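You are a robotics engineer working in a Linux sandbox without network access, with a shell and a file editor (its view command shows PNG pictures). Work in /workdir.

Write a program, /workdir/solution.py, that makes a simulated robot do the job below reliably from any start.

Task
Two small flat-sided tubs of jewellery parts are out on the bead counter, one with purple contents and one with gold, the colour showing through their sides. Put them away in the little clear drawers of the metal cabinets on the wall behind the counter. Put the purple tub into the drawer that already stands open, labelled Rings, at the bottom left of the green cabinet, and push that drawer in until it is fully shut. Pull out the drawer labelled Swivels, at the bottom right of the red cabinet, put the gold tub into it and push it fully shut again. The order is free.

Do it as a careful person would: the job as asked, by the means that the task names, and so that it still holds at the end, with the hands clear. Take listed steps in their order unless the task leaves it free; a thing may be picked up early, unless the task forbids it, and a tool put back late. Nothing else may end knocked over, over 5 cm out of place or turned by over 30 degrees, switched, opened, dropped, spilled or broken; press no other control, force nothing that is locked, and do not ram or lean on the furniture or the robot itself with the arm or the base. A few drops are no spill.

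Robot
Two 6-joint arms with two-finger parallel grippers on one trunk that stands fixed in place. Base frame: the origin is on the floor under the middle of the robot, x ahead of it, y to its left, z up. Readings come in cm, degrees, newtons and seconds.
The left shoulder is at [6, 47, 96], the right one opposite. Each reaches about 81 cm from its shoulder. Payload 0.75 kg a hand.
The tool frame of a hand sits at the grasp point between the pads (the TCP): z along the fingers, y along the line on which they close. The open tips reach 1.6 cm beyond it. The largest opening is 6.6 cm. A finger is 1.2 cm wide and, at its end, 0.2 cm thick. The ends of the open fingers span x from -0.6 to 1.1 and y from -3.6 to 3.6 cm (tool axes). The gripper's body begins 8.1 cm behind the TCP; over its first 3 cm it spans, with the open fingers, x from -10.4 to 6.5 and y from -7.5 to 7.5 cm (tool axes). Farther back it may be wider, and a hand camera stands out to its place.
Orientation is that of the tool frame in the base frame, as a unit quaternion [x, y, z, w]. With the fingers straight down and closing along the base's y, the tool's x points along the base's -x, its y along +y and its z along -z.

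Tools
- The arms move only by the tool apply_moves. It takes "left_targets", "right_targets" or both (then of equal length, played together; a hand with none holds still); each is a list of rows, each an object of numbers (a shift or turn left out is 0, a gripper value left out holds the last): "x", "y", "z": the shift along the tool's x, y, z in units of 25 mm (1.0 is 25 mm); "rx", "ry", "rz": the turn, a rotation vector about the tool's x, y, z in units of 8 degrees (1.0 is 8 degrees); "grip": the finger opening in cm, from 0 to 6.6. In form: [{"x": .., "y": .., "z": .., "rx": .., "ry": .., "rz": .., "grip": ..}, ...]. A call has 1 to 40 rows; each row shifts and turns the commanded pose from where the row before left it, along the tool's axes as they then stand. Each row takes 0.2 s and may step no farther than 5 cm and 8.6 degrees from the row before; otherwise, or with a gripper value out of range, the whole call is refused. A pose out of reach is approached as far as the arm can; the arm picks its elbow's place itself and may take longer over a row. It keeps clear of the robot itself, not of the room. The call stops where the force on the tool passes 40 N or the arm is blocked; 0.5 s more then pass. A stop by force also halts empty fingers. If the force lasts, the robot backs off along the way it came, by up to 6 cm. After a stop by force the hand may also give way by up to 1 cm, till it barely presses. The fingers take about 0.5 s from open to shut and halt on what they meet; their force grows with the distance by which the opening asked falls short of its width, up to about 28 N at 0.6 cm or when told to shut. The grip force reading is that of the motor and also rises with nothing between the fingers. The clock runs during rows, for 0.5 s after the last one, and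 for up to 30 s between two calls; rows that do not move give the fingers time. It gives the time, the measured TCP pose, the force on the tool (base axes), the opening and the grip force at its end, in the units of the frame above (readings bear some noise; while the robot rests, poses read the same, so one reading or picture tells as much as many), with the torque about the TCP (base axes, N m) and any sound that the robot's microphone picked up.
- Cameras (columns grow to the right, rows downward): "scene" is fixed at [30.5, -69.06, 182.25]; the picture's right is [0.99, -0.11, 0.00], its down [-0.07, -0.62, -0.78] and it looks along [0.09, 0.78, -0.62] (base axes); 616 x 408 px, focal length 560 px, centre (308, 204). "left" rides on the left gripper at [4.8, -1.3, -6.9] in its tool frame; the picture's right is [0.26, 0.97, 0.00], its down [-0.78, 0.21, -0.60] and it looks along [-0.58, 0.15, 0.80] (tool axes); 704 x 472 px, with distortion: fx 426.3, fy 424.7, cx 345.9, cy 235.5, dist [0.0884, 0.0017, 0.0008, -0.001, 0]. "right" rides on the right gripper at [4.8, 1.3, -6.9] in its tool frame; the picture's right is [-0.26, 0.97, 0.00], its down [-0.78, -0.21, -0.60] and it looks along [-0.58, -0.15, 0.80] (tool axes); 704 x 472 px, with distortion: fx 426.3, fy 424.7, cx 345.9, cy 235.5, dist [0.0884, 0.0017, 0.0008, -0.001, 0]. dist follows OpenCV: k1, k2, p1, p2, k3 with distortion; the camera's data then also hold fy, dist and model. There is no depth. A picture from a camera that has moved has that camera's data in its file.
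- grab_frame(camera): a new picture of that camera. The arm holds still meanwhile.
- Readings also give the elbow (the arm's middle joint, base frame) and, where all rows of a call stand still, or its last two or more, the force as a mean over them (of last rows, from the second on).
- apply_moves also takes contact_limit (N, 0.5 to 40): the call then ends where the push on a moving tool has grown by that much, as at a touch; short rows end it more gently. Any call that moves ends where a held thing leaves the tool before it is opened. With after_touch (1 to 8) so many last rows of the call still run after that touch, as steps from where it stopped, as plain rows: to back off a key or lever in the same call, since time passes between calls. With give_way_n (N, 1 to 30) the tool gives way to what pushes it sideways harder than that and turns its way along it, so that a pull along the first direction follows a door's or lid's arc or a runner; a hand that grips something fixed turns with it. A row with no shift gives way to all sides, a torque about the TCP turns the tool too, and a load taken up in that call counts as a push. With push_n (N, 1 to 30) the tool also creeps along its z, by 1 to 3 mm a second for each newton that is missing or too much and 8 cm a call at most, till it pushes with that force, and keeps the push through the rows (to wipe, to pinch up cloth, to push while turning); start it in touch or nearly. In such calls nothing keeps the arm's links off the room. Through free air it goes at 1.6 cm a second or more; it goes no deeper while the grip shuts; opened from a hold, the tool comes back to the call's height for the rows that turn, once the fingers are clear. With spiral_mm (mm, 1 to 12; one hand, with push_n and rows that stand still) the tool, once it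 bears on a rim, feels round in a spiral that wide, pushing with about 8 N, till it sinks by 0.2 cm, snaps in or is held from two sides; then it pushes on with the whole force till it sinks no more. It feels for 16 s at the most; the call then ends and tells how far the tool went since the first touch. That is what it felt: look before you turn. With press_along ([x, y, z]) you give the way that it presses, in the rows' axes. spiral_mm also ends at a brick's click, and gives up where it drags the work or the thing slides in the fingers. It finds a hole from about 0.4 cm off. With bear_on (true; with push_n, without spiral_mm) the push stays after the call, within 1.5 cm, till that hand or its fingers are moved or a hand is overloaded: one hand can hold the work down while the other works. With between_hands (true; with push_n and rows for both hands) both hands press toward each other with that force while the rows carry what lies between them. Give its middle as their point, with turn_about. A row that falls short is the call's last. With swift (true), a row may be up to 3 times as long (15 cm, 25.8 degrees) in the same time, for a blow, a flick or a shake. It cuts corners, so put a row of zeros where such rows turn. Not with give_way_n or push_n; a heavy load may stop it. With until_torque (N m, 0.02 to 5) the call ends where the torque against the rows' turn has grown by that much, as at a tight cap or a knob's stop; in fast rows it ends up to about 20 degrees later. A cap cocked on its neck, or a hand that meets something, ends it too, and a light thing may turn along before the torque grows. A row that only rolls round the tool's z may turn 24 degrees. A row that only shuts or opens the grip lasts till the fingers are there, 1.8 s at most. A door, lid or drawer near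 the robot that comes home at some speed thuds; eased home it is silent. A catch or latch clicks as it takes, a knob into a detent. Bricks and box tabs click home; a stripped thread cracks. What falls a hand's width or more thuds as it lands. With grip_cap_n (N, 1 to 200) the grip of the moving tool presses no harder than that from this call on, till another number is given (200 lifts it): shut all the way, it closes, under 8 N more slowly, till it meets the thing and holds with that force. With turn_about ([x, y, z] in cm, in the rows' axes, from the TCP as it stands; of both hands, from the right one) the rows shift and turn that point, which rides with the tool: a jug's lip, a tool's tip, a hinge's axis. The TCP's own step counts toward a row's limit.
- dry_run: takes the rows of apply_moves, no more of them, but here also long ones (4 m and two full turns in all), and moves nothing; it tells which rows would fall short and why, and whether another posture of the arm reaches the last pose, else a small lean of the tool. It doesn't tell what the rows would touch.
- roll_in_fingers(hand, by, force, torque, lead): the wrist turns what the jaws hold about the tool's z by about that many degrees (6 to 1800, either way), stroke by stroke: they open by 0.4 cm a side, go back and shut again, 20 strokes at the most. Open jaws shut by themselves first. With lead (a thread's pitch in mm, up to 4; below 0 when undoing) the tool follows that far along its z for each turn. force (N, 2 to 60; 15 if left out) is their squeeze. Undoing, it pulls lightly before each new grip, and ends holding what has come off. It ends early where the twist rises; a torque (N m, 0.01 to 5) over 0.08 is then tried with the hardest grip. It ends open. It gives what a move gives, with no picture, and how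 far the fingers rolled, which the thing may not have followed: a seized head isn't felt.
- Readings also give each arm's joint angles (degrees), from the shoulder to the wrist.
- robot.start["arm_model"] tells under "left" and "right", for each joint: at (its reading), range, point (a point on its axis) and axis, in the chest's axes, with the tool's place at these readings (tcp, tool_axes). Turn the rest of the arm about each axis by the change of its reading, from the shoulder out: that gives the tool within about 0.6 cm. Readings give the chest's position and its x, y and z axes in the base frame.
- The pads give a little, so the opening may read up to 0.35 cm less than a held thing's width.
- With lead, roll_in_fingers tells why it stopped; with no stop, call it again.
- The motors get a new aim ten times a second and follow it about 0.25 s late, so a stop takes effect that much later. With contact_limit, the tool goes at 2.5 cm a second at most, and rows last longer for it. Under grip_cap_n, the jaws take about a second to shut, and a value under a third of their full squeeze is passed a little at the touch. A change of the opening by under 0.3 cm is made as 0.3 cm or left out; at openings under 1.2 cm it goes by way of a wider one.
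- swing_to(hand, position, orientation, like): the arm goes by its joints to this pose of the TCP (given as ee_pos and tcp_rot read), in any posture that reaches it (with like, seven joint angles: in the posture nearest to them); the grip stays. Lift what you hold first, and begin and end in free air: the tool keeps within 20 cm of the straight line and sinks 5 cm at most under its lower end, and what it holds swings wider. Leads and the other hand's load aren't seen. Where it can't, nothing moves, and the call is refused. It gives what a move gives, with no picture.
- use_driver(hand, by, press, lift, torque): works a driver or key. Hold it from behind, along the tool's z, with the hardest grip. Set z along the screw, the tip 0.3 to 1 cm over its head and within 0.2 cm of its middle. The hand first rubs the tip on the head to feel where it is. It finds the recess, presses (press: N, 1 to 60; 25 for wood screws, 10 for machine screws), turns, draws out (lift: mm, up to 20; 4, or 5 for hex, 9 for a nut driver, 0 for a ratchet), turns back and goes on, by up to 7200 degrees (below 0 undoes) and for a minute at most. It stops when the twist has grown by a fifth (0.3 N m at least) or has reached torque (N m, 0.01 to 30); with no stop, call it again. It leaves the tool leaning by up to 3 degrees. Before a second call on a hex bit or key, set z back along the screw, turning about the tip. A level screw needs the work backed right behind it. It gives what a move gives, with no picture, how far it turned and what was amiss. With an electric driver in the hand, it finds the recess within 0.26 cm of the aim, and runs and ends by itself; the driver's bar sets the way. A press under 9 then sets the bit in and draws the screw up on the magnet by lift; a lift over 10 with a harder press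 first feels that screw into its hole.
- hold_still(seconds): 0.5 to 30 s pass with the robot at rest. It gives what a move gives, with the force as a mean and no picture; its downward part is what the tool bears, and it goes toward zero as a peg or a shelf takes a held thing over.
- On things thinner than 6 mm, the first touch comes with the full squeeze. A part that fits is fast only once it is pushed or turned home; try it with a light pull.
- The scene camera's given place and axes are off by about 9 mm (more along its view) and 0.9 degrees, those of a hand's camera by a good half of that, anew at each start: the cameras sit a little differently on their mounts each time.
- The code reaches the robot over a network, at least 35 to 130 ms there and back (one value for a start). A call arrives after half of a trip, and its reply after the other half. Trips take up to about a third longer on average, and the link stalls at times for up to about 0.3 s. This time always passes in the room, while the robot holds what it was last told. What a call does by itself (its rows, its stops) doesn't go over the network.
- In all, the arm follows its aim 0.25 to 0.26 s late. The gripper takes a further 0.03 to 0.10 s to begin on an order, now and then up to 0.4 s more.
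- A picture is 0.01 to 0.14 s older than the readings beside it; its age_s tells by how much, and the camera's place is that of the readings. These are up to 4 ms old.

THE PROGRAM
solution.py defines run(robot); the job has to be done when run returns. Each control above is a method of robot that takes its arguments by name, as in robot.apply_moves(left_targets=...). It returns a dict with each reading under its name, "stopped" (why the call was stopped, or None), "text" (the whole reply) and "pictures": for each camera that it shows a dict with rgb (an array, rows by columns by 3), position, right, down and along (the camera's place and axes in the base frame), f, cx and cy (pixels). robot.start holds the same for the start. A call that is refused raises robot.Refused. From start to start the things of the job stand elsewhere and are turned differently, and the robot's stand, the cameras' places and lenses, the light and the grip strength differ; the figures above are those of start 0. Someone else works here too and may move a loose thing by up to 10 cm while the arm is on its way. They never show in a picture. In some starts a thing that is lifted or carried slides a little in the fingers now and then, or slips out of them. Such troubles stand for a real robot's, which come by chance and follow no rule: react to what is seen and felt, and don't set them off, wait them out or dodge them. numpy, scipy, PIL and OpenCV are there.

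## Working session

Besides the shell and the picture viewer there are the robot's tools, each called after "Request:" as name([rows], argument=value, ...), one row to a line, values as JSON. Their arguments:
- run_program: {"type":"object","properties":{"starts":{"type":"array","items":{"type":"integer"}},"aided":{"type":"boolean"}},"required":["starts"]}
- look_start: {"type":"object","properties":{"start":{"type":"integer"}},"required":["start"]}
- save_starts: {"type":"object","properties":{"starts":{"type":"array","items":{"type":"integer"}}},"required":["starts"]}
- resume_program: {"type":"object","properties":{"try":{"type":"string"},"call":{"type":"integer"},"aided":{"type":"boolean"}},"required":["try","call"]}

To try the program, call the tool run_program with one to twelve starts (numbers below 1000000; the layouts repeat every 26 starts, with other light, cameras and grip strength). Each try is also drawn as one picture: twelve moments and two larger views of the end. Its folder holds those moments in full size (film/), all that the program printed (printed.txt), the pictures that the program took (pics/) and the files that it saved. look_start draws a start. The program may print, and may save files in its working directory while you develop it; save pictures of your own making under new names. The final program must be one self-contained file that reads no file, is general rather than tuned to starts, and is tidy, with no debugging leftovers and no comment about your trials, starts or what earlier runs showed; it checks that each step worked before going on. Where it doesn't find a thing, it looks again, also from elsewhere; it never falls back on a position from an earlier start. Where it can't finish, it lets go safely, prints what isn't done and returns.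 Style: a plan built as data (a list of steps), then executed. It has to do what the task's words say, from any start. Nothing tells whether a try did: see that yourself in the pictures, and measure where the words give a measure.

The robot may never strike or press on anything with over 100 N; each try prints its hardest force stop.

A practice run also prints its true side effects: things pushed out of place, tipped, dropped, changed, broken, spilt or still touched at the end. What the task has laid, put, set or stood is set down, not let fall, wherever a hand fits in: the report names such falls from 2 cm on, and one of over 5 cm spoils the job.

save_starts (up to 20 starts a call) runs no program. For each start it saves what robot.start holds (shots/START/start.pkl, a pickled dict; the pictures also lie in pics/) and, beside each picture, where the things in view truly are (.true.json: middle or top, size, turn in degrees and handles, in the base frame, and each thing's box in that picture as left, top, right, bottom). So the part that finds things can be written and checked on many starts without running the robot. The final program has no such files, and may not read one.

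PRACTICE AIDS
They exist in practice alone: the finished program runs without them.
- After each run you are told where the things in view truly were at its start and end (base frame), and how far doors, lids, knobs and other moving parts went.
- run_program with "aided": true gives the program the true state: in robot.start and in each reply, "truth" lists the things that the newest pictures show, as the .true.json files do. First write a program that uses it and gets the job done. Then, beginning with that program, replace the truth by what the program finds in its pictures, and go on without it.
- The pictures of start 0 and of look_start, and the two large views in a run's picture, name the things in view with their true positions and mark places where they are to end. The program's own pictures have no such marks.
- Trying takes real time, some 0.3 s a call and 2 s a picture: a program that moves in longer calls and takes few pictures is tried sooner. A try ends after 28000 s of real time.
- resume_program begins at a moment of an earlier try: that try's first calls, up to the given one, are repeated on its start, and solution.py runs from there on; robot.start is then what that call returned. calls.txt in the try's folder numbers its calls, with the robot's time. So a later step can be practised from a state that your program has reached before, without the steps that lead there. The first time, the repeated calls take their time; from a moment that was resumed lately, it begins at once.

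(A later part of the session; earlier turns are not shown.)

Request:
run_program(starts=[33,11,0,18,22,28,6,8,16,17,19,20], aided=true)

```text
start 33: the program ran to its end; ended at 184 s after 96 calls; force stops 0; side effects: none; picture: runs/018_start33/film.png
truly, at the start (base frame, cm): rings tub middle [29.3, -17.9, 87.4], turned 151.0 degrees; rings drawer middle [61.4, -22.8, 100.4], slid to 11.5 (shut 0.0, open 11.5); swivels drawer middle [72.9, -8.8, 100.4], slid to 0.0 (shut 0.0, open 11.5); swivels tub middle [27.8, -2.7, 87.4], turned -169.0 degrees; kettle lid middle [41.1, -53.5, 107.5], turned to -0.0 degrees (shut 0.0, open 82.0); spare jar cap middle [38.0, 51.0, 94.1], turned -90.0 degrees; kettle middle [41.0, -56.3, 97.4], turned -90.0 degrees; glass gravel jar cap middle [38.0, 63.0, 94.1], turned -90.0 degrees; spare jar middle [38.0, 51.0, 90.2], turned -90.0 degrees; kettle switch middle [31.3, -58.7, 89.8], turned to 0.0 degrees (shut 0.0, open 14.0); sequin bowl middle [38.0, 38.4, 88.8], turned 0.0 degrees; kettle base middle [41.0, -53.2, 87.1], turned -90.0 degrees; glass gravel jar middle [38.0, 63.0, 90.2], turned -90.0 degrees; measuring jug middle [51.5, 65.0, 93.2], turned 0.0 degrees; bead jar cap middle [38.0, 75.0, 94.1], turned -90.0 degrees; sequin spoon middle [36.0, 24.4, 86.7], turned 0.0 degrees
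truly, at the end (base frame, cm): rings tub middle [69.6, -22.8, 100.3], turned -92.0 degrees; rings drawer middle [72.9, -22.8, 100.4], slid to -0.0 (shut 0.0, open 11.5); swivels drawer middle [72.9, -8.8, 100.4], slid to -0.0 (shut 0.0, open 11.5); swivels tub middle [70.8, -8.9, 100.3], turned -89.0 degrees; kettle lid middle [41.1, -53.5, 107.5], turned to -0.0 degrees (shut 0.0, open 82.0); spare jar cap middle [38.0, 51.0, 94.1], turned -90.0 degrees; glass gravel jar cap middle [38.0, 63.0, 94.1], turned -90.0 degrees; spare jar middle [38.0, 51.0, 90.2], turned -90.0 degrees; sequin bowl middle [38.0, 38.4, 88.8], turned 0.0 degrees; kettle middle [41.0, -56.3, 97.4], turned -90.0 degrees; glass gravel jar middle [38.0, 63.0, 90.2], turned -90.0 degrees; measuring jug middle [51.5, 65.0, 93.2], turned 0.0 degrees; bead jar cap middle [38.0, 75.0, 94.1], turned -90.0 degrees; kettle base middle [41.0, -53.2, 87.1], turned -90.0 degrees; sequin spoon middle [36.0, 24.4, 86.7], turned 0.0 degrees; boats tub middle [70.1, -39.2, 120.1], turned -92.0 degrees
truly, parts that move: rings drawer slides from 0 (shut) to 115 (open) mm: 115 at the start, -0 to 115 on the way, -0 at the end; swivels drawer slides from 0 (shut) to 115 (open) mm: 0 at the start, 0 to 114.6 on the way, -0 at the end; kettle lid turns from 0 (shut) to 82 (open) degrees: -0 at the start, -0 to -0 on the way, -0 at the end; kettle switch turns from 0 (shut) to 14 (open) degrees: 0 at the start, 0 to 0 on the way, 0 at the end; snow drawer slides from 0 (shut) to 115 (open) mm: -0 at the start, -0 to -0 on the way, -0 at the end; wax drawer slides from 0 (shut) to 115 (open) mm: 0 at the start, 0 to 0 on the way, 0 at the end; crowns drawer slides from 0 (shut) to 115 (open) mm: 0 at the start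, 0 to 0 on the way, 0 at the end; suns drawer slides from 0 (shut) to 115 (open) mm: 0 at the start, 0 to 0 on the way, 0 at the end
Both tubs are put away and both drawers are shut.

start 11: the program ran to its end; ended at 250 s after 136 calls; force stops 3, the hardest at 40 N; side effects: none; picture: runs/018_start11/film.png
truly, at the start (base frame, cm): rings tub middle [30.4, -16.0, 87.4], turned 86.0 degrees; rings compartment top [59.6, -22.8, 98.8], turned -90.0 degrees; rings drawer middle [61.4, -22.8, 100.4], slid to 11.5 (shut 0.0, open 11.5); swivels drawer middle [72.9, -8.8, 100.4], slid to 0.0 (shut 0.0, open 11.5); swivels tub middle [27.8, -8.0, 87.4], turned 162.0 degrees; spare jar cap middle [38.0, 51.0, 94.1], turned -90.0 degrees; spare jar middle [38.0, 51.0, 90.2], turned -90.0 degrees; glass gravel jar cap middle [38.0, 63.0, 94.1], turned -90.0 degrees; kettle lid middle [41.1, -53.5, 107.5], turned to -0.0 degrees (shut 0.0, open 82.0); glass gravel jar middle [38.0, 63.0, 90.2], turned -90.0 degrees; measuring jug middle [51.5, 65.0, 93.2], turned 0.0 degrees; bead jar cap middle [38.0, 75.0, 94.1], turned -90.0 degrees; sequin bowl middle [50.3, 33.0, 88.8], turned 0.0 degrees; bead jar middle [38.0, 75.0, 90.2], turned -90.0 degrees; fish tub middle [70.1, -31.0, 120.1], turned -89.0 degrees; suckers tub middle [70.1, -22.8, 126.7], turned -95.0 degrees
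truly, at the end (base frame, cm): rings tub middle [70.4, -22.8, 100.3], turned -94.0 degrees; rings drawer middle [72.9, -22.8, 100.4], slid to -0.0 (shut 0.0, open 11.5); swivels drawer middle [72.9, -8.8, 100.4], slid to -0.0 (shut 0.0, open 11.5); swivels tub middle [70.1, -8.7, 100.3], turned -89.0 degrees; spare jar cap middle [38.0, 51.0, 94.1], turned -90.0 degrees; spare jar middle [38.0, 51.0, 90.2], turned -90.0 degrees; glass gravel jar cap middle [38.0, 63.0, 94.1], turned -90.0 degrees; kettle middle [41.0, -56.3, 97.4], turned -90.0 degrees; glass gravel jar middle [38.0, 63.0, 90.2], turned -90.0 degrees; measuring jug middle [51.5, 65.0, 93.2], turned 0.0 degrees; bead jar cap middle [38.0, 75.0, 94.1], turned -90.0 degrees; sequin bowl middle [50.3, 33.0, 88.8], turned 0.0 degrees; paws tub middle [70.1, -47.4, 126.7], turned -91.0 degrees; boats tub middle [70.1, -39.2, 120.1], turned -92.0 degrees; noses tub middle [70.1, -39.2, 126.7], turned -90.0 degrees; clouds tub middle [70.1, -39.2, 113.5], turned -94.0 degrees
truly, parts that move: rings drawer slides from 0 (shut) to 115 (open) mm: 115 at the start, -0 to 115 on the way, -0 at the end; swivels drawer slides from 0 (shut) to 115 (open) mm: 0 at the start, 0 to 115 on the way, -0 at the end; kettle lid turns from 0 (shut) to 82 (open) degrees: -0 at the start, -0 to -0 on the way, -0 at the end; snow drawer slides from 0 (shut) to 115 (open) mm: -0 at the start, -0 to -0 on the way, -0 at the end; wax drawer slides from 0 (shut) to 115 (open) mm: 0 at the start, 0 to 0 on the way, 0 at the end; crowns drawer slides from 0 (shut) to 115 (open) mm: 0 at the start, 0 to 0 on the way, 0 at the end; suns drawer slides from 0 (shut) to 115 (open) mm: 0 at the start, 0 to 0 on the way, 0 at the end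; labels drawer slides from 0 (shut) to 115 (open) mm: 0 at the start, 0 to 0 on the way, 0 at the end
Trying to put the gold tub into the Swivels drawer: the tub slipped out of the fingers.
Trying to shut the Swivels drawer: the right camera does not make out the cabinets.
Both tubs are put away and both drawers are shut.

start 0: the program ran to its end; ended at 266 s after 148 calls; force stops 0; side effects: none; picture: runs/018_start0/film.png
truly, at the start (base frame, cm): rings tub middle [39.1, 5.9, 87.4], turned 98.0 degrees; rings compartment top [59.6, 12.2, 98.8], turned -90.0 degrees; rings drawer middle [61.4, 12.2, 100.4], slid to 11.5 (shut 0.0, open 11.5); swivels drawer middle [72.9, 26.2, 100.4], slid to 0.0 (shut 0.0, open 11.5); swivels tub middle [31.3, 21.9, 87.4], turned -159.0 degrees; kettle lid middle [41.1, -18.5, 107.5], turned to -0.0 degrees (shut 0.0, open 82.0); kettle middle [41.0, -21.3, 97.4], turned -90.0 degrees; portion cup middle [36.0, 37.8, 89.3], turned 0.0 degrees; portion cup middle [36.0, 46.8, 89.3], turned 0.0 degrees; numbers tub middle [70.1, 26.2, 126.7], turned -87.0 degrees; kettle base middle [41.0, -18.2, 87.1], turned -90.0 degrees; axles tub middle [70.1, 26.2, 133.3], turned -91.0 degrees; seals tub middle [70.1, -28.8, 113.5], turned -87.0 degrees; drops drawer middle [72.9, 34.4, 120.2], slid to 0.0 (shut 0.0, open 11.5); bugles drawer middle [72.9, 26.2, 120.2], slid to -0.0 (shut 0.0, open 11.5); letters drawer middle [72.9, 34.4, 126.8], slid to 0.0 (shut 0.0, open 11.5)
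truly, at the end (base frame, cm): rings tub middle [71.2, 12.3, 100.3], turned 86.0 degrees; rings drawer middle [72.9, 12.2, 100.4], slid to -0.0 (shut 0.0, open 11.5); swivels drawer middle [72.9, 26.2, 100.4], slid to -0.0 (shut 0.0, open 11.5); swivels tub middle [71.3, 26.3, 100.3], turned 91.0 degrees; swivels compartment top [71.1, 26.2, 98.8], turned -90.0 degrees; kettle lid middle [41.1, -18.5, 107.5], turned to -0.0 degrees (shut 0.0, open 82.0); portion cup middle [36.0, 46.8, 89.3], turned 0.0 degrees; portion cup middle [36.0, 37.8, 89.3], turned 0.0 degrees; kettle middle [41.0, -21.3, 97.4], turned -90.0 degrees; sequin spoon middle [36.0, 56.8, 86.7], turned 0.0 degrees; tubes drawer middle [72.9, 50.8, 120.2], slid to -0.0 (shut 0.0, open 11.5); discs drawer middle [72.9, 42.6, 120.2], slid to 0.0 (shut 0.0, open 11.5); sequin bowl middle [38.0, 70.8, 88.8], turned 0.0 degrees; staples drawer middle [72.9, 50.8, 126.8], slid to 0.0 (shut 0.0, open 11.5); nibs drawer middle [72.9, 42.6, 126.8], slid to 0.0 (shut 0.0, open 11.5); chains drawer middle [72.9, 50.8, 113.6], slid to -0.0 (shut 0.0, open 11.5)
truly, parts that move: rings drawer slides from 0 (shut) to 115 (open) mm: 115 at the start, -0 to 115 on the way, -0 at the end; swivels drawer slides from 0 (shut) to 115 (open) mm: 0 at the start, 0 to 115 on the way, -0 at the end; kettle lid turns from 0 (shut) to 82 (open) degrees: -0 at the start, -0 to -0 on the way, -0 at the end; drops drawer slides from 0 (shut) to 115 (open) mm: 0 at the start, 0 to 0 on the way, 0 at the end; bugles drawer slides from 0 (shut) to 115 (open) mm: -0 at the start, -0 to -0 on the way, -0 at the end; letters drawer slides from 0 (shut) to 115 (open) mm: 0 at the start, 0 to 0 on the way, 0 at the end; snow drawer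 slides from 0 (shut) to 115 (open) mm: -0 at the start, -0 to -0 on the way, -0 at the end; wax drawer slides from 0 (shut) to 115 (open) mm: 0 at the start, 0 to 0 on the way, 0 at the end
Trying to put the gold tub into the Swivels drawer: the tub lies badly in the fingers.
Both tubs are put away and both drawers are shut.

start 18: the program ran to its end; ended at 368 s after 176 calls; force stops 1, the hardest at 40 N; side effects: none; picture: runs/018_start18/film.png
truly, at the start (base frame, cm): rings tub middle [29.4, -15.7, 87.4], turned 170.0 degrees; rings compartment top [59.6, -12.8, 98.8], turned -90.0 degrees; rings drawer middle [61.4, -12.8, 100.4], slid to 11.5 (shut 0.0, open 11.5); swivels drawer middle [72.9, 1.2, 100.4], slid to 0.0 (shut 0.0, open 11.5); swivels tub middle [34.9, -6.0, 87.4], turned -103.0 degrees; kettle lid middle [41.1, -43.5, 107.5], turned to -0.0 degrees (shut 0.0, open 82.0); kettle middle [41.0, -46.3, 97.4], turned -90.0 degrees; kettle switch middle [31.3, -48.7, 89.8], turned to 0.0 degrees (shut 0.0, open 14.0); spare jar cap middle [38.0, 61.0, 94.1], turned -90.0 degrees; spare jar middle [38.0, 61.0, 90.2], turned -90.0 degrees; kettle base middle [41.0, -43.2, 87.1], turned -90.0 degrees; sequin bowl middle [48.7, 43.0, 88.8], turned 0.0 degrees; glass gravel jar cap middle [38.0, 73.0, 94.1], turned -90.0 degrees; glass gravel jar middle [38.0, 73.0, 90.2], turned -90.0 degrees; sequin spoon middle [46.7, 29.0, 86.7], turned 0.0 degrees; frames tub middle [70.1, -45.6, 113.5], turned -94.0 degrees
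truly, at the end (base frame, cm): rings tub middle [70.3, -12.8, 100.3], turned 85.0 degrees; rings drawer middle [72.9, -12.8, 100.4], slid to -0.0 (shut 0.0, open 11.5); swivels drawer middle [72.9, 1.2, 100.4], slid to -0.0 (shut 0.0, open 11.5); swivels tub middle [70.0, 1.1, 100.3], turned -97.0 degrees; swivels compartment top [71.1, 1.2, 98.8], turned -90.0 degrees; kettle lid middle [41.1, -43.5, 107.5], turned to -0.0 degrees (shut 0.0, open 82.0); kettle middle [41.0, -46.3, 97.4], turned -90.0 degrees; spare jar cap middle [38.0, 61.0, 94.1], turned -90.0 degrees; kettle switch middle [31.3, -48.7, 89.8], turned to 0.0 degrees (shut 0.0, open 14.0); spare jar middle [38.0, 61.0, 90.2], turned -90.0 degrees; kettle base middle [41.0, -43.2, 87.1], turned -90.0 degrees; sequin bowl middle [48.7, 43.0, 88.8], turned 0.0 degrees; glass gravel jar cap middle [38.0, 73.0, 94.1], turned -90.0 degrees; moons tub middle [70.1, 42.2, 120.1], turned -93.0 degrees; washers tub middle [70.1, 42.2, 126.7], turned -91.0 degrees; berries tub middle [70.1, -45.6, 120.1], turned -87.0 degrees
truly, parts that move: rings drawer slides from 0 (shut) to 115 (open) mm: 115 at the start, -0 to 115 on the way, -0 at the end; swivels drawer slides from 0 (shut) to 115 (open) mm: 0 at the start, 0 to 115 on the way, -0 at the end; kettle lid turns from 0 (shut) to 82 (open) degrees: -0 at the start, -0 to -0 on the way, -0 at the end; kettle switch turns from 0 (shut) to 14 (open) degrees: 0 at the start, 0 to 0 on the way, 0 at the end; snow drawer slides from 0 (shut) to 115 (open) mm: -0 at the start, -0 to -0 on the way, -0 at the end; wax drawer slides from 0 (shut) to 115 (open) mm: 0 at the start, 0 to 0 on the way, 0 at the end; crowns drawer slides from 0 (shut) to 115 (open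) mm: 0 at the start, 0 to 0 on the way, 0 at the end; suns drawer slides from 0 (shut) to 115 (open) mm: 0 at the start, 0 to 0 on the way, 0 at the end
Trying to put the purple tub into the Rings drawer: the tub is not in the fingers as it should be.
Trying to put the purple tub into the Rings drawer: the tub is not in the fingers as it should be.
Both tubs are put away and both drawers are shut.

start 22: the program ran to its end; ended at 190 s after 105 calls; force stops 1, the hardest at 40 N; side effects: none; picture: runs/018_start22/film.png
truly, at the start (base frame, cm): rings tub middle [28.7, 2.6, 87.4], turned 171.0 degrees; rings drawer middle [61.4, -2.8, 100.4], slid to 11.5 (shut 0.0, open 11.5); swivels drawer middle [72.9, 11.2, 100.4], slid to 0.0 (shut 0.0, open 11.5); swivels tub middle [36.1, 7.2, 87.4], turned 13.0 degrees; kettle lid middle [41.1, -33.5, 107.5], turned to -0.0 degrees (shut 0.0, open 82.0); kettle middle [41.0, -36.3, 97.4], turned -90.0 degrees; kettle switch middle [31.3, -38.7, 89.8], turned to 0.0 degrees (shut 0.0, open 14.0); sequin bowl middle [38.0, 55.8, 88.8], turned 0.0 degrees; sequin spoon middle [36.0, 41.8, 86.7], turned 0.0 degrees; portion cup middle [36.0, 31.8, 89.3], turned 0.0 degrees; spare jar cap middle [38.0, 71.0, 94.1], turned -90.0 degrees; kettle base middle [41.0, -33.2, 87.1], turned -90.0 degrees; spare jar middle [38.0, 71.0, 90.2], turned -90.0 degrees; portion cup middle [36.0, 22.8, 89.3], turned 0.0 degrees; seals tub middle [70.1, -43.8, 113.5], turned -87.0 degrees; coins tub middle [70.1, -43.8, 106.9], turned -92.0 degrees
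truly, at the end (base frame, cm): rings tub middle [70.9, -2.1, 100.3], turned -83.0 degrees; rings drawer middle [72.9, -2.8, 100.4], slid to -0.0 (shut 0.0, open 11.5); swivels drawer middle [72.9, 11.2, 100.4], slid to -0.0 (shut 0.0, open 11.5); swivels tub middle [71.1, 10.9, 100.3], turned -86.0 degrees; swivels compartment top [71.1, 11.2, 98.8], turned -90.0 degrees; kettle lid middle [41.1, -33.5, 107.5], turned to -0.0 degrees (shut 0.0, open 82.0); kettle middle [41.0, -36.3, 97.4], turned -90.0 degrees; kettle switch middle [31.3, -38.7, 89.8], turned to 0.0 degrees (shut 0.0, open 14.0); sequin spoon middle [36.0, 41.8, 86.7], turned 0.0 degrees; portion cup middle [36.0, 31.8, 89.3], turned 0.0 degrees; kettle base middle [41.0, -33.2, 87.1], turned -90.0 degrees; tubes tub middle [70.1, 35.8, 120.1], turned -91.0 degrees; seals tub middle [70.1, -43.8, 113.5], turned -87.0 degrees; chains tub middle [70.1, 35.8, 113.5], turned -92.0 degrees; berries tub middle [70.1, -35.6, 120.1], turned -87.0 degrees; wings tub middle [70.1, -35.6, 126.7], turned -92.0 degrees
truly, parts that move: rings drawer slides from 0 (shut) to 115 (open) mm: 115 at the start, -0 to 115 on the way, -0 at the end; swivels drawer slides from 0 (shut) to 115 (open) mm: 0 at the start, 0 to 115 on the way, -0 at the end; kettle lid turns from 0 (shut) to 82 (open) degrees: -0 at the start, -0 to -0 on the way, -0 at the end; kettle switch turns from 0 (shut) to 14 (open) degrees: 0 at the start, 0 to 0 on the way, 0 at the end; snow drawer slides from 0 (shut) to 115 (open) mm: -0 at the start, -0 to -0 on the way, -0 at the end; wax drawer slides from 0 (shut) to 115 (open) mm: 0 at the start, 0 to 0 on the way, 0 at the end; suns drawer slides from 0 (shut) to 115 (open) mm: 0 at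 the start, 0 to 0 on the way, 0 at the end; crowns drawer slides from 0 (shut) to 115 (open) mm: 0 at the start, 0 to 0 on the way, 0 at the end
Both tubs are put away and both drawers are shut.

start 28: the program ran to its end; ended at 213 s after 111 calls; force stops 0; side effects: none; picture: runs/018_start28/film.png
truly, at the start (base frame, cm): rings tub middle [33.2, -26.3, 87.4], turned -34.0 degrees; rings compartment top [59.6, -22.8, 98.8], turned -90.0 degrees; rings drawer middle [61.4, -22.8, 100.4], slid to 11.5 (shut 0.0, open 11.5); swivels drawer middle [72.9, -8.8, 100.4], slid to 0.0 (shut 0.0, open 11.5); swivels tub middle [36.2, -2.6, 87.4], turned -26.0 degrees; swivels compartment top [71.1, -8.8, 98.8], turned -90.0 degrees; kettle lid middle [41.1, -53.5, 107.5], turned to -0.0 degrees (shut 0.0, open 82.0); spare jar cap middle [38.0, 51.0, 94.1], turned -90.0 degrees; kettle middle [41.0, -56.3, 97.4], turned -90.0 degrees; glass gravel jar cap middle [38.0, 63.0, 94.1], turned -90.0 degrees; spare jar middle [38.0, 51.0, 90.2], turned -90.0 degrees; kettle switch middle [31.3, -58.7, 89.8], turned to 0.0 degrees (shut 0.0, open 14.0); kettle base middle [41.0, -53.2, 87.1], turned -90.0 degrees; glass gravel jar middle [38.0, 63.0, 90.2], turned -90.0 degrees; measuring jug middle [51.5, 65.0, 93.2], turned 0.0 degrees; bead jar cap middle [38.0, 75.0, 94.1], turned -90.0 degrees
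truly, at the end (base frame, cm): rings tub middle [71.0, -22.7, 100.3], turned 92.0 degrees; rings compartment top [71.1, -22.8, 98.8], turned -90.0 degrees; rings drawer middle [72.9, -22.8, 100.4], slid to -0.0 (shut 0.0, open 11.5); swivels drawer middle [72.9, -8.8, 100.4], slid to -0.0 (shut 0.0, open 11.5); swivels tub middle [70.6, -8.4, 100.3], turned 93.0 degrees; swivels compartment top [71.1, -8.8, 98.8], turned -90.0 degrees; kettle lid middle [41.1, -53.5, 107.5], turned to -0.0 degrees (shut 0.0, open 82.0); spare jar cap middle [38.0, 51.0, 94.1], turned -90.0 degrees; glass gravel jar cap middle [38.0, 63.0, 94.1], turned -90.0 degrees; spare jar middle [38.0, 51.0, 90.2], turned -90.0 degrees; kettle middle [41.0, -56.3, 97.4], turned -90.0 degrees; glass gravel jar middle [38.0, 63.0, 90.2], turned -90.0 degrees; measuring jug middle [51.5, 65.0, 93.2], turned 0.0 degrees; bead jar cap middle [38.0, 75.0, 94.1], turned -90.0 degrees; kettle base middle [41.0, -53.2, 87.1], turned -90.0 degrees; sequin bowl middle [49.9, 33.0, 88.8], turned 0.0 degrees
truly, parts that move: rings drawer slides from 0 (shut) to 115 (open) mm: 115 at the start, -0 to 115 on the way, -0 at the end; swivels drawer slides from 0 (shut) to 115 (open) mm: 0 at the start, 0 to 115 on the way, -0 at the end; kettle lid turns from 0 (shut) to 82 (open) degrees: -0 at the start, -0 to -0 on the way, -0 at the end; kettle switch turns from 0 (shut) to 14 (open) degrees: 0 at the start, 0 to 0 on the way, 0 at the end; snow drawer slides from 0 (shut) to 115 (open) mm: -0 at the start, -0 to -0 on the way, -0 at the end; wax drawer slides from 0 (shut) to 115 (open) mm: 0 at the start, 0 to 0 on the way, 0 at the end; crowns drawer slides from 0 (shut) to 115 (open) mm: 0 at the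 start, 0 to 0 on the way, 0 at the end; suns drawer slides from 0 (shut) to 115 (open) mm: 0 at the start, 0 to 0 on the way, 0 at the end
Both tubs are put away and both drawers are shut.

start 6: the program ran to its end; ended at 230 s after 123 calls; force stops 0; side effects: none; picture: runs/018_start6/film.png
truly, at the start (base frame, cm): rings tub middle [34.3, -35.3, 87.4], turned -162.0 degrees; rings compartment top [59.6, -32.8, 98.8], turned -90.0 degrees; rings drawer middle [61.4, -32.8, 100.4], slid to 11.5 (shut 0.0, open 11.5); swivels drawer middle [72.9, -18.8, 100.4], slid to 0.0 (shut 0.0, open 11.5); swivels tub middle [30.1, -19.5, 87.4], turned -180.0 degrees; spare jar cap middle [38.0, 41.0, 94.1], turned -90.0 degrees; glass gravel jar cap middle [38.0, 53.0, 94.1], turned -90.0 degrees; spare jar middle [38.0, 41.0, 90.2], turned -90.0 degrees; glass gravel jar middle [38.0, 53.0, 90.2], turned -90.0 degrees; bead jar cap middle [38.0, 65.0, 94.1], turned -90.0 degrees; measuring jug middle [51.5, 55.0, 93.2], turned 0.0 degrees; bead jar middle [38.0, 65.0, 90.2], turned -90.0 degrees; sequin bowl middle [38.0, 27.1, 88.8], turned 0.0 degrees; kettle lid middle [41.1, -63.5, 107.5], turned to -0.0 degrees (shut 0.0, open 82.0); dice drawer middle [72.9, 44.4, 113.6], slid to -0.0 (shut 0.0, open 11.5); crimps tub middle [70.1, 44.4, 100.3], turned -90.0 degrees
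truly, at the end (base frame, cm): rings tub middle [71.5, -32.9, 100.3], turned -90.0 degrees; rings drawer middle [72.9, -32.8, 100.4], slid to -0.0 (shut 0.0, open 11.5); swivels drawer middle [72.9, -18.8, 100.4], slid to -0.0 (shut 0.0, open 11.5); swivels tub middle [70.2, -18.4, 100.3], turned -90.0 degrees; glass gravel jar cap middle [38.0, 53.0, 94.1], turned -90.0 degrees; spare jar cap middle [38.0, 41.0, 94.1], turned -90.0 degrees; glass gravel jar middle [38.0, 53.0, 90.2], turned -90.0 degrees; spare jar middle [38.0, 41.0, 90.2], turned -90.0 degrees; bead jar cap middle [38.0, 65.0, 94.1], turned -90.0 degrees; measuring jug middle [51.5, 55.0, 93.2], turned 0.0 degrees; bead jar middle [38.0, 65.0, 90.2], turned -90.0 degrees; sequin bowl middle [38.0, 27.1, 88.8], turned 0.0 degrees; ferrules tub middle [70.1, -49.2, 133.3], turned -89.0 degrees; caps tub middle [70.1, -41.0, 133.3], turned -89.0 degrees; boats drawer middle [72.9, -49.2, 120.2], slid to 0.0 (shut 0.0, open 11.5); noses drawer middle [72.9, -49.2, 126.8], slid to 0.0 (shut 0.0, open 11.5)
truly, parts that move: rings drawer slides from 0 (shut) to 115 (open) mm: 115 at the start, -0 to 115 on the way, -0 at the end; swivels drawer slides from 0 (shut) to 115 (open) mm: 0 at the start, 0 to 115 on the way, -0 at the end; kettle lid turns from 0 (shut) to 82 (open) degrees: -0 at the start, -0 to -0 on the way, -0 at the end; dice drawer slides from 0 (shut) to 115 (open) mm: -0 at the start, -0 to -0 on the way, -0 at the end; snow drawer slides from 0 (shut) to 115 (open) mm: -0 at the start, -0 to -0 on the way, -0 at the end; wax drawer slides from 0 (shut) to 115 (open) mm: 0 at the start, 0 to 0 on the way, 0 at the end; suns drawer slides from 0 (shut) to 115 (open) mm: 0 at the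 start, 0 to 0 on the way, 0 at the end; crowns drawer slides from 0 (shut) to 115 (open) mm: 0 at the start, 0 to 0 on the way, 0 at the end
Both tubs are put away and both drawers are shut.

start 8: the program ran to its end; ended at 185 s after 99 calls; force stops 0; side effects: none; picture: runs/018_start8/film.png
truly, at the start (base frame, cm): rings tub middle [32.0, 14.2, 87.4], turned 178.0 degrees; rings compartment top [59.6, 17.2, 98.8], turned -90.0 degrees; rings drawer middle [61.4, 17.2, 100.4], slid to 11.5 (shut 0.0, open 11.5); swivels drawer middle [72.9, 31.2, 100.4], slid to 0.0 (shut 0.0, open 11.5); swivels tub middle [36.8, 24.7, 87.4], turned 34.0 degrees; kettle lid middle [41.1, -13.5, 107.5], turned to -0.0 degrees (shut 0.0, open 82.0); portion cup middle [39.3, 40.0, 89.3], turned 0.0 degrees; kettle switch middle [31.3, -18.7, 89.8], turned to 0.0 degrees (shut 0.0, open 14.0); kettle middle [41.0, -16.3, 97.4], turned -90.0 degrees; portion cup middle [39.3, 49.0, 89.3], turned 0.0 degrees; bugles tub middle [70.1, 31.2, 120.1], turned -92.0 degrees; numbers tub middle [70.1, 31.2, 126.7], turned -87.0 degrees; drops tub middle [70.1, 39.4, 120.1], turned -92.0 degrees
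truly, at the end (base frame, cm): rings tub middle [70.4, 17.2, 100.3], turned 83.0 degrees; rings drawer middle [72.9, 17.2, 100.4], slid to -0.0 (shut 0.0, open 11.5); swivels drawer middle [72.9, 31.2, 100.4], slid to -0.0 (shut 0.0, open 11.5); swivels tub middle [70.4, 31.1, 100.3], turned -85.0 degrees; portion cup middle [39.3, 40.0, 89.3], turned 0.0 degrees; kettle lid middle [41.1, -13.5, 107.5], turned to -0.0 degrees (shut 0.0, open 82.0); nibs tub middle [70.1, 47.6, 126.7], turned -88.0 degrees; cords tub middle [70.1, 47.6, 113.5], turned -94.0 degrees; drops tub middle [70.1, 39.4, 120.1], turned -92.0 degrees; kettle switch middle [31.3, -18.7, 89.8], turned to 0.0 degrees (shut 0.0, open 14.0); loops tub middle [70.1, 39.4, 113.5], turned -91.0 degrees; knobs tub middle [70.1, 47.6, 133.3], turned -92.0 degrees; kettle middle [41.0, -16.3, 97.4], turned -90.0 degrees; rhinestones tub middle [70.1, 47.6, 106.9], turned -92.0 degrees; wheels tub middle [70.1, 39.4, 133.3], turned -89.0 degrees; discs drawer middle [72.9, 47.6, 120.2], slid to 0.0 (shut 0.0, open 11.5)
truly, parts that move: rings drawer slides from 0 (shut) to 115 (open) mm: 115 at the start, -0 to 115 on the way, -0 at the end; swivels drawer slides from 0 (shut) to 115 (open) mm: 0 at the start, 0 to 115 on the way, -0 at the end; kettle lid turns from 0 (shut) to 82 (open) degrees: -0 at the start, -0 to -0 on the way, -0 at the end; kettle switch turns from 0 (shut) to 14 (open) degrees: 0 at the start, 0 to 0 on the way, 0 at the end; snow drawer slides from 0 (shut) to 115 (open) mm: -0 at the start, -0 to -0 on the way, -0 at the end; wax drawer slides from 0 (shut) to 115 (open) mm: 0 at the start, 0 to 0 on the way, 0 at the end; crowns drawer slides from 0 (shut) to 115 (open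) mm: 0 at the start, 0 to 0 on the way, 0 at the end; suns drawer slides from 0 (shut) to 115 (open) mm: 0 at the start, 0 to 0 on the way, 0 at the end
Both tubs are put away and both drawers are shut.

start 16: the program ran to its end; ended at 195 s after 110 calls; force stops 1, the hardest at 40 N; side effects: none; picture: runs/018_start16/film.png
truly, at the start (base frame, cm): rings tub middle [26.7, 6.8, 87.4], turned -48.0 degrees; rings compartment top [59.6, 7.2, 98.8], turned -90.0 degrees; rings drawer middle [61.4, 7.2, 100.4], slid to 11.5 (shut 0.0, open 11.5); swivels drawer middle [72.9, 21.2, 100.4], slid to 0.0 (shut 0.0, open 11.5); swivels tub middle [35.4, 22.9, 87.4], turned 86.0 degrees; kettle lid middle [41.1, -23.5, 107.5], turned to -0.0 degrees (shut 0.0, open 82.0); kettle middle [41.0, -26.3, 97.4], turned -90.0 degrees; portion cup middle [48.2, 30.0, 89.3], turned 0.0 degrees; kettle base middle [41.0, -23.2, 87.1], turned -90.0 degrees; portion cup middle [48.2, 39.0, 89.3], turned 0.0 degrees; drops tub middle [70.1, 29.4, 120.1], turned -92.0 degrees; bugles tub middle [70.1, 21.2, 120.1], turned -92.0 degrees; numbers tub middle [70.1, 21.2, 126.7], turned -87.0 degrees; loops tub middle [70.1, 29.4, 113.5], turned -91.0 degrees; nibs tub middle [70.1, 37.6, 126.7], turned -88.0 degrees; wheels tub middle [70.1, 29.4, 133.3], turned -89.0 degrees
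truly, at the end (base frame, cm): rings tub middle [70.1, 7.3, 100.3], turned -89.0 degrees; rings drawer middle [72.9, 7.2, 100.4], slid to -0.0 (shut 0.0, open 11.5); swivels drawer middle [72.9, 21.2, 100.4], slid to -0.0 (shut 0.0, open 11.5); swivels tub middle [71.0, 21.3, 100.3], turned 90.0 degrees; swivels compartment top [71.1, 21.2, 98.8], turned -90.0 degrees; kettle lid middle [41.1, -23.5, 107.5], turned to -0.0 degrees (shut 0.0, open 82.0); kettle middle [41.0, -26.3, 97.4], turned -90.0 degrees; portion cup middle [48.2, 39.0, 89.3], turned 0.0 degrees; tubes tub middle [70.1, 45.8, 120.1], turned -91.0 degrees; staples tub middle [70.1, 45.8, 126.7], turned -93.0 degrees; sequin spoon middle [48.2, 49.0, 86.7], turned 0.0 degrees; nibs tub middle [70.1, 37.6, 126.7], turned -88.0 degrees; kettle base middle [41.0, -23.2, 87.1], turned -90.0 degrees; cords tub middle [70.1, 37.6, 113.5], turned -94.0 degrees; portion cup middle [48.2, 30.0, 89.3], turned 0.0 degrees; hinges tub middle [70.1, 45.8, 133.3], turned -89.0 degrees
truly, parts that move: rings drawer slides from 0 (shut) to 115 (open) mm: 115 at the start, -0 to 115 on the way, -0 at the end; swivels drawer slides from 0 (shut) to 115 (open) mm: 0 at the start, 0 to 115 on the way, -0 at the end; kettle lid turns from 0 (shut) to 82 (open) degrees: -0 at the start, -0 to -0 on the way, -0 at the end; snow drawer slides from 0 (shut) to 115 (open) mm: -0 at the start, -0 to -0 on the way, -0 at the end; wax drawer slides from 0 (shut) to 115 (open) mm: 0 at the start, 0 to 0 on the way, 0 at the end; suns drawer slides from 0 (shut) to 115 (open) mm: 0 at the start, 0 to 0 on the way, 0 at the end; crowns drawer slides from 0 (shut) to 115 (open) mm: 0 at the start, 0 to 0 on the way, 0 at the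 end; labels drawer slides from 0 (shut) to 115 (open) mm: 0 at the start, 0 to 0 on the way, 0 at the end
Both tubs are put away and both drawers are shut.

start 17: the program ran to its end; ended at 229 s after 130 calls; force stops 0; side effects: none; picture: runs/018_start17/film.png
truly, at the start (base frame, cm): rings tub middle [30.3, 0.7, 87.4], turned 64.0 degrees; rings compartment top [59.6, 7.2, 98.8], turned -90.0 degrees; rings drawer middle [61.4, 7.2, 100.4], slid to 11.5 (shut 0.0, open 11.5); swivels drawer middle [72.9, 21.2, 100.4], slid to 0.0 (shut 0.0, open 11.5); swivels tub middle [29.6, 8.9, 87.4], turned -118.0 degrees; kettle lid middle [41.1, -23.5, 107.5], turned to -0.0 degrees (shut 0.0, open 82.0); kettle switch middle [31.3, -28.7, 89.8], turned to 0.0 degrees (shut 0.0, open 14.0); kettle middle [41.0, -26.3, 97.4], turned -90.0 degrees; portion cup middle [47.1, 39.0, 89.3], turned 0.0 degrees; sequin spoon middle [47.1, 49.0, 86.7], turned 0.0 degrees; portion cup middle [47.1, 30.0, 89.3], turned 0.0 degrees; sequin bowl middle [49.1, 63.0, 88.8], turned 0.0 degrees; kettle base middle [41.0, -23.2, 87.1], turned -90.0 degrees; spare jar cap middle [38.0, 81.0, 94.1], turned -90.0 degrees; cords tub middle [70.1, 37.6, 113.5], turned -94.0 degrees; rhinestones tub middle [70.1, 37.6, 106.9], turned -92.0 degrees
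truly, at the end (base frame, cm): rings tub middle [70.7, 7.3, 100.3], turned 85.0 degrees; rings drawer middle [72.9, 7.2, 100.4], slid to -0.0 (shut 0.0, open 11.5); swivels drawer middle [72.9, 21.2, 100.4], slid to -0.0 (shut 0.0, open 11.5); swivels tub middle [71.1, 21.2, 100.3], turned -88.0 degrees; swivels compartment top [71.1, 21.2, 98.8], turned -90.0 degrees; kettle lid middle [41.1, -23.5, 107.5], turned to -0.0 degrees (shut 0.0, open 82.0); kettle switch middle [31.3, -28.7, 89.8], turned to 0.0 degrees (shut 0.0, open 14.0); kettle middle [41.0, -26.3, 97.4], turned -90.0 degrees; kettle base middle [41.0, -23.2, 87.1], turned -90.0 degrees; cords tub middle [70.1, 37.6, 113.5], turned -94.0 degrees; rhinestones tub middle [70.1, 37.6, 106.9], turned -92.0 degrees; discs drawer middle [72.9, 37.6, 120.2], slid to 0.0 (shut 0.0, open 11.5); drops tub middle [70.1, 29.4, 120.1], turned -92.0 degrees; nibs drawer middle [72.9, 37.6, 126.8], slid to 0.0 (shut 0.0, open 11.5); cords drawer middle [72.9, 37.6, 113.6], slid to -0.0 (shut 0.0, open 11.5); seals tub middle [70.1, -33.8, 113.5], turned -87.0 degrees
truly, parts that move: rings drawer slides from 0 (shut) to 115 (open) mm: 115 at the start, -0 to 115 on the way, -0 at the end; swivels drawer slides from 0 (shut) to 115 (open) mm: 0 at the start, 0 to 113.5 on the way, -0 at the end; kettle lid turns from 0 (shut) to 82 (open) degrees: -0 at the start, -0 to -0 on the way, -0 at the end; kettle switch turns from 0 (shut) to 14 (open) degrees: 0 at the start, 0 to 0 on the way, 0 at the end; snow drawer slides from 0 (shut) to 115 (open) mm: -0 at the start, -0 to -0 on the way, -0 at the end; wax drawer slides from 0 (shut) to 115 (open) mm: 0 at the start, 0 to 0 on the way, 0 at the end; crowns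 drawer slides from 0 (shut) to 115 (open) mm: 0 at the start, 0 to 0 on the way, 0 at the end; suns drawer slides from 0 (shut) to 115 (open) mm: 0 at the start, 0 to 0 on the way, 0 at the end
Trying to put the purple tub into the Rings drawer: the tub slipped out of the fingers.
Both tubs are put away and both drawers are shut.

start 19: the program ran to its end; ended at 206 s after 108 calls; force stops 0; side effects: none; picture: runs/018_start19/film.png
truly, at the start (base frame, cm): rings tub middle [29.8, -8.7, 87.4], turned 92.0 degrees; rings compartment top [59.6, -2.8, 98.8], turned -90.0 degrees; rings drawer middle [61.4, -2.8, 100.4], slid to 11.5 (shut 0.0, open 11.5); swivels drawer middle [72.9, 11.2, 100.4], slid to 0.0 (shut 0.0, open 11.5); swivels tub middle [39.9, 3.2, 87.4], turned 154.0 degrees; kettle lid middle [41.1, -33.5, 107.5], turned to -0.0 degrees (shut 0.0, open 82.0); kettle middle [41.0, -36.3, 97.4], turned -90.0 degrees; kettle switch middle [31.3, -38.7, 89.8], turned to 0.0 degrees (shut 0.0, open 14.0); sequin bowl middle [47.3, 53.0, 88.8], turned 0.0 degrees; spare jar cap middle [38.0, 71.0, 94.1], turned -90.0 degrees; kettle base middle [41.0, -33.2, 87.1], turned -90.0 degrees; sequin spoon middle [45.3, 39.0, 86.7], turned 0.0 degrees; portion cup middle [45.3, 29.0, 89.3], turned 0.0 degrees; spare jar middle [38.0, 71.0, 90.2], turned -90.0 degrees; seals tub middle [70.1, -43.8, 113.5], turned -87.0 degrees; lockets tub middle [70.1, 44.0, 113.5], turned -88.0 degrees
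truly, at the end (base frame, cm): rings tub middle [71.9, -2.6, 100.3], turned 99.0 degrees; rings drawer middle [72.8, -2.8, 100.4], slid to 0.05 (shut 0.0, open 11.5); swivels drawer middle [72.9, 11.2, 100.4], slid to -0.0 (shut 0.0, open 11.5); swivels tub middle [70.0, 11.2, 100.3], turned 86.0 degrees; swivels compartment top [71.1, 11.2, 98.8], turned -90.0 degrees; kettle lid middle [41.1, -33.5, 107.5], turned to -0.0 degrees (shut 0.0, open 82.0); kettle middle [41.0, -36.3, 97.4], turned -90.0 degrees; kettle switch middle [31.3, -38.7, 89.8], turned to 0.0 degrees (shut 0.0, open 14.0); spare jar cap middle [38.0, 71.0, 94.1], turned -90.0 degrees; sequin bowl middle [47.3, 53.0, 88.8], turned 0.0 degrees; moons tub middle [70.1, 52.2, 120.1], turned -93.0 degrees; tacks tub middle [70.1, 44.0, 126.7], turned -92.0 degrees; washers tub middle [70.1, 52.2, 126.7], turned -91.0 degrees; sequin spoon middle [45.3, 39.0, 86.7], turned 0.0 degrees; lockets tub middle [70.1, 44.0, 113.5], turned -88.0 degrees; kettle base middle [41.0, -33.2, 87.1], turned -90.0 degrees
truly, parts that move: rings drawer slides from 0 (shut) to 115 (open) mm: 115 at the start, -0 to 115 on the way, 0.5 at the end; swivels drawer slides from 0 (shut) to 115 (open) mm: 0 at the start, 0 to 115 on the way, -0 at the end; kettle lid turns from 0 (shut) to 82 (open) degrees: -0 at the start, -0 to -0 on the way, -0 at the end; kettle switch turns from 0 (shut) to 14 (open) degrees: 0 at the start, 0 to 0 on the way, 0 at the end; snow drawer slides from 0 (shut) to 115 (open) mm: -0 at the start, -0 to -0 on the way, -0 at the end; wax drawer slides from 0 (shut) to 115 (open) mm: 0 at the start, 0 to 0 on the way, 0 at the end; suns drawer slides from 0 (shut) to 115 (open) mm: 0 at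 the start, 0 to 0 on the way, 0 at the end; crowns drawer slides from 0 (shut) to 115 (open) mm: 0 at the start, 0 to 0 on the way, 0 at the end
Both tubs are put away and both drawers are shut.

start 20: the program ran to its end; ended at 203 s after 106 calls; force stops 1, the hardest at 40 N; side effects: none; picture: runs/018_start20/film.png
truly, at the start (base frame, cm): rings tub middle [28.8, 3.2, 87.4], turned 65.0 degrees; rings drawer middle [61.4, 2.2, 100.4], slid to 11.5 (shut 0.0, open 11.5); swivels drawer middle [72.9, 16.2, 100.4], slid to 0.0 (shut 0.0, open 11.5); swivels tub middle [35.4, 14.4, 87.4], turned 28.0 degrees; kettle lid middle [41.1, -28.5, 107.5], turned to -0.0 degrees (shut 0.0, open 82.0); portion cup middle [36.0, 37.8, 89.3], turned 0.0 degrees; kettle middle [41.0, -31.3, 97.4], turned -90.0 degrees; kettle switch middle [31.3, -33.7, 89.8], turned to 0.0 degrees (shut 0.0, open 14.0); sequin spoon middle [36.0, 47.8, 86.7], turned 0.0 degrees; sequin bowl middle [38.0, 61.8, 88.8], turned 0.0 degrees; portion cup middle [36.0, 28.8, 89.3], turned 0.0 degrees; kettle base middle [41.0, -28.2, 87.1], turned -90.0 degrees; spare jar cap middle [38.0, 76.0, 94.1], turned -90.0 degrees; spare jar middle [38.0, 76.0, 90.2], turned -90.0 degrees; lockets tub middle [70.1, 49.0, 113.5], turned -88.0 degrees; chains tub middle [70.1, 40.8, 113.5], turned -92.0 degrees
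truly, at the end (base frame, cm): rings tub middle [70.8, 1.6, 100.3], turned 95.0 degrees; rings drawer middle [72.9, 2.2, 100.4], slid to -0.0 (shut 0.0, open 11.5); swivels drawer middle [72.9, 16.2, 100.4], slid to -0.0 (shut 0.0, open 11.5); swivels tub middle [71.0, 16.1, 100.3], turned -89.0 degrees; kettle lid middle [41.1, -28.5, 107.5], turned to -0.0 degrees (shut 0.0, open 82.0); kettle middle [41.0, -31.3, 97.4], turned -90.0 degrees; kettle switch middle [31.3, -33.7, 89.8], turned to 0.0 degrees (shut 0.0, open 14.0); portion cup middle [36.0, 37.8, 89.3], turned 0.0 degrees; sequin spoon middle [36.0, 47.8, 86.7], turned 0.0 degrees; sequin bowl middle [38.0, 61.8, 88.8], turned 0.0 degrees; kettle base middle [41.0, -28.2, 87.1], turned -90.0 degrees; portion cup middle [36.0, 28.8, 89.3], turned 0.0 degrees; tacks tub middle [70.1, 49.0, 126.7], turned -92.0 degrees; tubes tub middle [70.1, 40.8, 120.1], turned -91.0 degrees; lockets tub middle [70.1, 49.0, 113.5], turned -88.0 degrees; staples tub middle [70.1, 40.8, 126.7], turned -93.0 degrees
truly, parts that move: rings drawer slides from 0 (shut) to 115 (open) mm: 115 at the start, -0 to 115 on the way, -0 at the end; swivels drawer slides from 0 (shut) to 115 (open) mm: 0 at the start, 0 to 114.8 on the way, -0 at the end; kettle lid turns from 0 (shut) to 82 (open) degrees: -0 at the start, -0 to -0 on the way, -0 at the end; kettle switch turns from 0 (shut) to 14 (open) degrees: 0 at the start, 0 to 0 on the way, 0 at the end; snow drawer slides from 0 (shut) to 115 (open) mm: -0 at the start, -0 to -0 on the way, -0 at the end; wax drawer slides from 0 (shut) to 115 (open) mm: 0 at the start, 0 to 0 on the way, 0 at the end; crowns drawer slides from 0 (shut) to 115 (open) mm: 0 at the start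, 0 to 0 on the way, 0 at the end; suns drawer slides from 0 (shut) to 115 (open) mm: 0 at the start, 0 to 0 on the way, 0 at the end
Both tubs are put away and both drawers are shut.
```

```bash
cd /workdir; f(){ grep -v "settle miss" runs/018_start$1/dev.txt | sed -n "$2" | cut -c1-$3; echo; }; echo 11; f 11 '/> shut Swivels/,$p' 150; echo 18; grep -v "settle miss\|locate\|drawer" runs/018_start18/dev.txt | sed -n '4,75p' | cut -c1-150; echo 19; f 19 '/> shut Rings/,/> pull Sw/p' 150
```

```text
11
 > shut Swivels
  #29 t200 locate Swivels 11.49 n436 0.70 corr [ 0.04  0.03  0.03  0.08 -0.05 -0.05]
  grip 0 -> 0.0 25.5N moved [-0.01 -0.07  0.  ]
  STOP stopped in row 17 (right hand): the force on the tool passed its limit at 40 N (the readings are from after the stop); the commanded pose is no
  touch miss [ 0.26 -0.13  0.5  -0.01 -1.04  0.27] F [1.3, 2.0, 0.9] tip [ 65.4   14.12 101.54]
     TRUE swivels drawer -0.0
     TRUE swivels tub [ 70.1  14.1 100.3] yaw -89.0 tilt 0
  #30 t216 locate Swivels -0.01 n102 0.71 corr [ 0.02  0.03 -0.02 -0.05 -0.02 -0.06]
     scan None
  #31 t218 locate Swivels 0.01 n144 0.69 corr [ 0.04 -0.04 -0.04 -0.01  0.02 -0.04]
     scan None
  #32 t220 locate Swivels 0.0 n219 0.74 corr [-0.01 -0.   -0.    0.02 -0.01  0.07]
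     scan None
  !  the right camera does not make out the cabinets
 > recover
  grip 5.2 -> 5.24 0.0N moved [-0.16 -0.03 -0.13]
 > shut Swivels
  #33 t229 locate Swivels 0.0 n401 0.71 corr [-0.04 -0.01 -0.04 -0.06 -0.01 -0.05]
  grip 0 -> 0.0 25.8N moved [-0.   -0.02 -0.21]
  STOP stopped in row 7 (right hand): the force on the tool passed its limit at 40 N (the readings are from after the stop); the commanded pose is now
  STOP stopped in row 13 (right hand): the force on the tool passed its limit at 40 N (the readings are from after the stop); the commanded pose is no
  touch miss [ 0.19 -0.25 -0.26 -0.36 -0.05  0.6 ] F [-7.6, -4.3, -1.1] tip [ 65.47  14.24 102.31]
  #34 t242 locate Swivels 0.03 n99 0.80 corr [0.01 0.04 0.06 0.18 0.01 0.  ]
 > rest

18
 > stow purple Rings
  > pull Rings
  > find purple
   #1 scene tubs
   #2 right tubs [29.45 -3.09 88.81] h79 s0 upright purple [34.92  6.52 88.54] h-13 s0 upright None
  choose right style (5, 1.0) h-101 cost 2.00 
  #3 right tubs [29.5  -3.46 88.44] h80 s0 upright None [34.92  6.07 88.52] h-13 s0 upright gold
  choose right style (5, 1.0) h-100 cost 1.79 
  > take purple
   #4 lid n86 1.00 change [-0.07  0.03  0.08  0.07  0.11 -0.18] at [29.43 -3.43 88.52] h80 s0
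   grip 0 -> 4.58 33.5N moved [-0.02 -0.01 -0.12]
      TRUE rings tub [29.7 -3.1 99.6] yaw 169.0 tilt 0
   #5 held n66 0.94 change [-0.04  0.05  0.09 -0.23 -1.48 -0.11] op 4.58
     TRUE rings tub [ 50.7   0.1 110.5] yaw -90.0 tilt 64
     TRUE rings tub [ 58.6   0.  108.1] yaw -90.0 tilt 50
  #7 held n45 0.59 change [-0.44  0.01  0.08  0.61 -7.84  0.36] op 4.58
  !  the tub is not in the fingers as it should be
 > recover
  > set_down right
      TRUE rings tub [29.6 -3.  99.1] yaw 170.0 tilt 7
   #8 held n61 0.86 change [-0.22  0.    0.39  0.29  5.67  0.21] op 4.58
   touch miss [-0.25 -0.04 -0.37 -0.33  0.42  0.03] F [2.5, 0.4, 11.3] tip [29.32 -5.23 87.61] tub [29.65 -3.6  88.8 ] h80 s6 low 85.83
 > stow purple Rings
  > pull Rings
      TRUE rings tub [29.7 -2.8 87.4] yaw 170.0 tilt 0
  > lies_in right Rings
   #10 lid n40 0.47 change [ 2.   -1.76  0.21 -0.1  -0.28  0.27] at [ 62.36  -1.76 101.66] h0 s0
  > find purple
   #11 scene tubs
   #12 right tubs [29.62 -2.99 88.84] h79 s0 upright purple [34.82  6.49 88.52] h-13 s0 upright None
  choose right style (5, 1.0) h79 cost 2.06 
  #13 right tubs [29.6  -3.17 88.6 ] h80 s0 upright None
  choose right style (5, 1.0) h80 cost 1.79 
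  > take purple
   #14 lid n86 1.00 change [ 0.01  0.1   0.01 -1.21  0.02  0.1 ] at [29.61 -3.07 88.61] h80 s1
   grip 0 -> 4.58 33.1N moved [-0.03 -0.05 -0.12]
      TRUE rings tub [29.5 -2.9 99.5] yaw 170.0 tilt 0
   #15 held n69 1.00 change [ 0.03  0.01  0.08  0.4  -1.98  0.01] op 4.58
     TRUE rings tub [ 50.8   0.  111.1] yaw 90.0 tilt 61
     TRUE rings tub [ 58.4  -0.1 108.3] yaw 90.0 tilt 43
  #17 held n45 0.64 change [ 0.04 -0.05 -0.36 -0.41 -9.89  0.02] op 4.58
  !  the tub is not in the fingers as it should be
 > recover
  > set_down right
      TRUE rings tub [29.8 -3.  99.4] yaw 170.0 tilt 0
   #18 held n68 0.99 change [-0.01  0.    0.01  0.22 -0.12  0.13] op 4.58
   touch miss [-0.11 -0.01 -0.36 -0.33  0.52 -0.16] F [-3.1, -4.2, 9.5] tip [30.06 -1.37 87.48] tub [29.73 -3.05 88.46] h80 s1 low 85.75
 > stow purple Rings
  > pull Rings
      TRUE rings tub [29.8 -2.8 87.4] yaw 170.0 tilt 0
  > lies_in right Rings
   #20 lid n43 0.50 change [ 2.1  -0.67  0.13  0.14 -0.32  0.04] at [ 62.45  -0.67 101.58] h0 s0
  > find purple
   #21 scene tubs
   #22 right tubs [29.71 -3.   88.82] h79 s0 upright purple [34.85  6.46 88.5 ] h-13 s0 upright None
  choose right style (5, 1.0) h79 cost 2.06 
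  #23 right tubs [29.71 -3.21 88.57] h80 s0 upright None
  choose right style (5, 1.0) h80 cost 1.79 
  > take purple
   #24 lid n86 1.00 change [-0.02  0.16  0.02 -1.31  0.01 -0.09] at [29.7  -3.05 88.59] h80 s1
   grip 0 -> 4.58 33.4N moved [-0.01  0.02 -0.05]
      TRUE rings tub [29.5 -2.6 99.5] yaw 170.0 tilt 0
   #25 held n68 0.99 change [-0.    0.    0.05  0.37 -2.04 -0.15] op 4.58
     TRUE rings tub [ 51.   -0.2 110.7] yaw 90.0 tilt 60
     TRUE rings tub [ 58.4   0.  108.6] yaw 91.0 tilt 44
  #27 held n65 0.94 change [-0.    0.    0.02 -0.19  0.37  0.13] op 4.58
     TRUE rings tub [ 58.6   0.1 105.1] yaw 90.0 tilt 44
  #28 held n59 0.86 change [-0.06  0.01  0.1   0.06 -1.26  0.09] op 4.58
  touch miss [-0.15  0.08 -0.12 -0.04  0.62 -0.01] F [18.5, 17.5, 6.6] tip [ 59.78  -0.08 103.23] tub [ 57.96  -0.09 102.76] h0 s40 low 98.71
  grip 5.2 -> 4.77 0.0N moved [-0.07  0.06  0.05]
  > lies_in right Rings
      TRUE rings tub [ 58.8   0.  100.3] yaw 85.0 tilt 0
19
 > shut Rings
  #12 t86 locate Rings 11.33 n381 0.68 corr [ 0.01  0.01 -0.01  0.03 -0.    0.05]
  grip 0 -> 0.0 24.1N moved [-0.02  0.05 -0.  ]
  touch miss [ 0.12 -0.13  0.19  0.08 -0.69  0.15] F [-25.0, -22.4, -0.9] tip [ 65.56   0.02 101.85]
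     TRUE rings tub [ 71.9   0.2 100.3] yaw 99.0 tilt 0
     TRUE rings drawer 0.05
  #13 t102 locate Rings 0.06 n117 0.70 corr [-0.17  0.06 -0.2  -0.22  0.25  0.49]
 > pull Swivels
```

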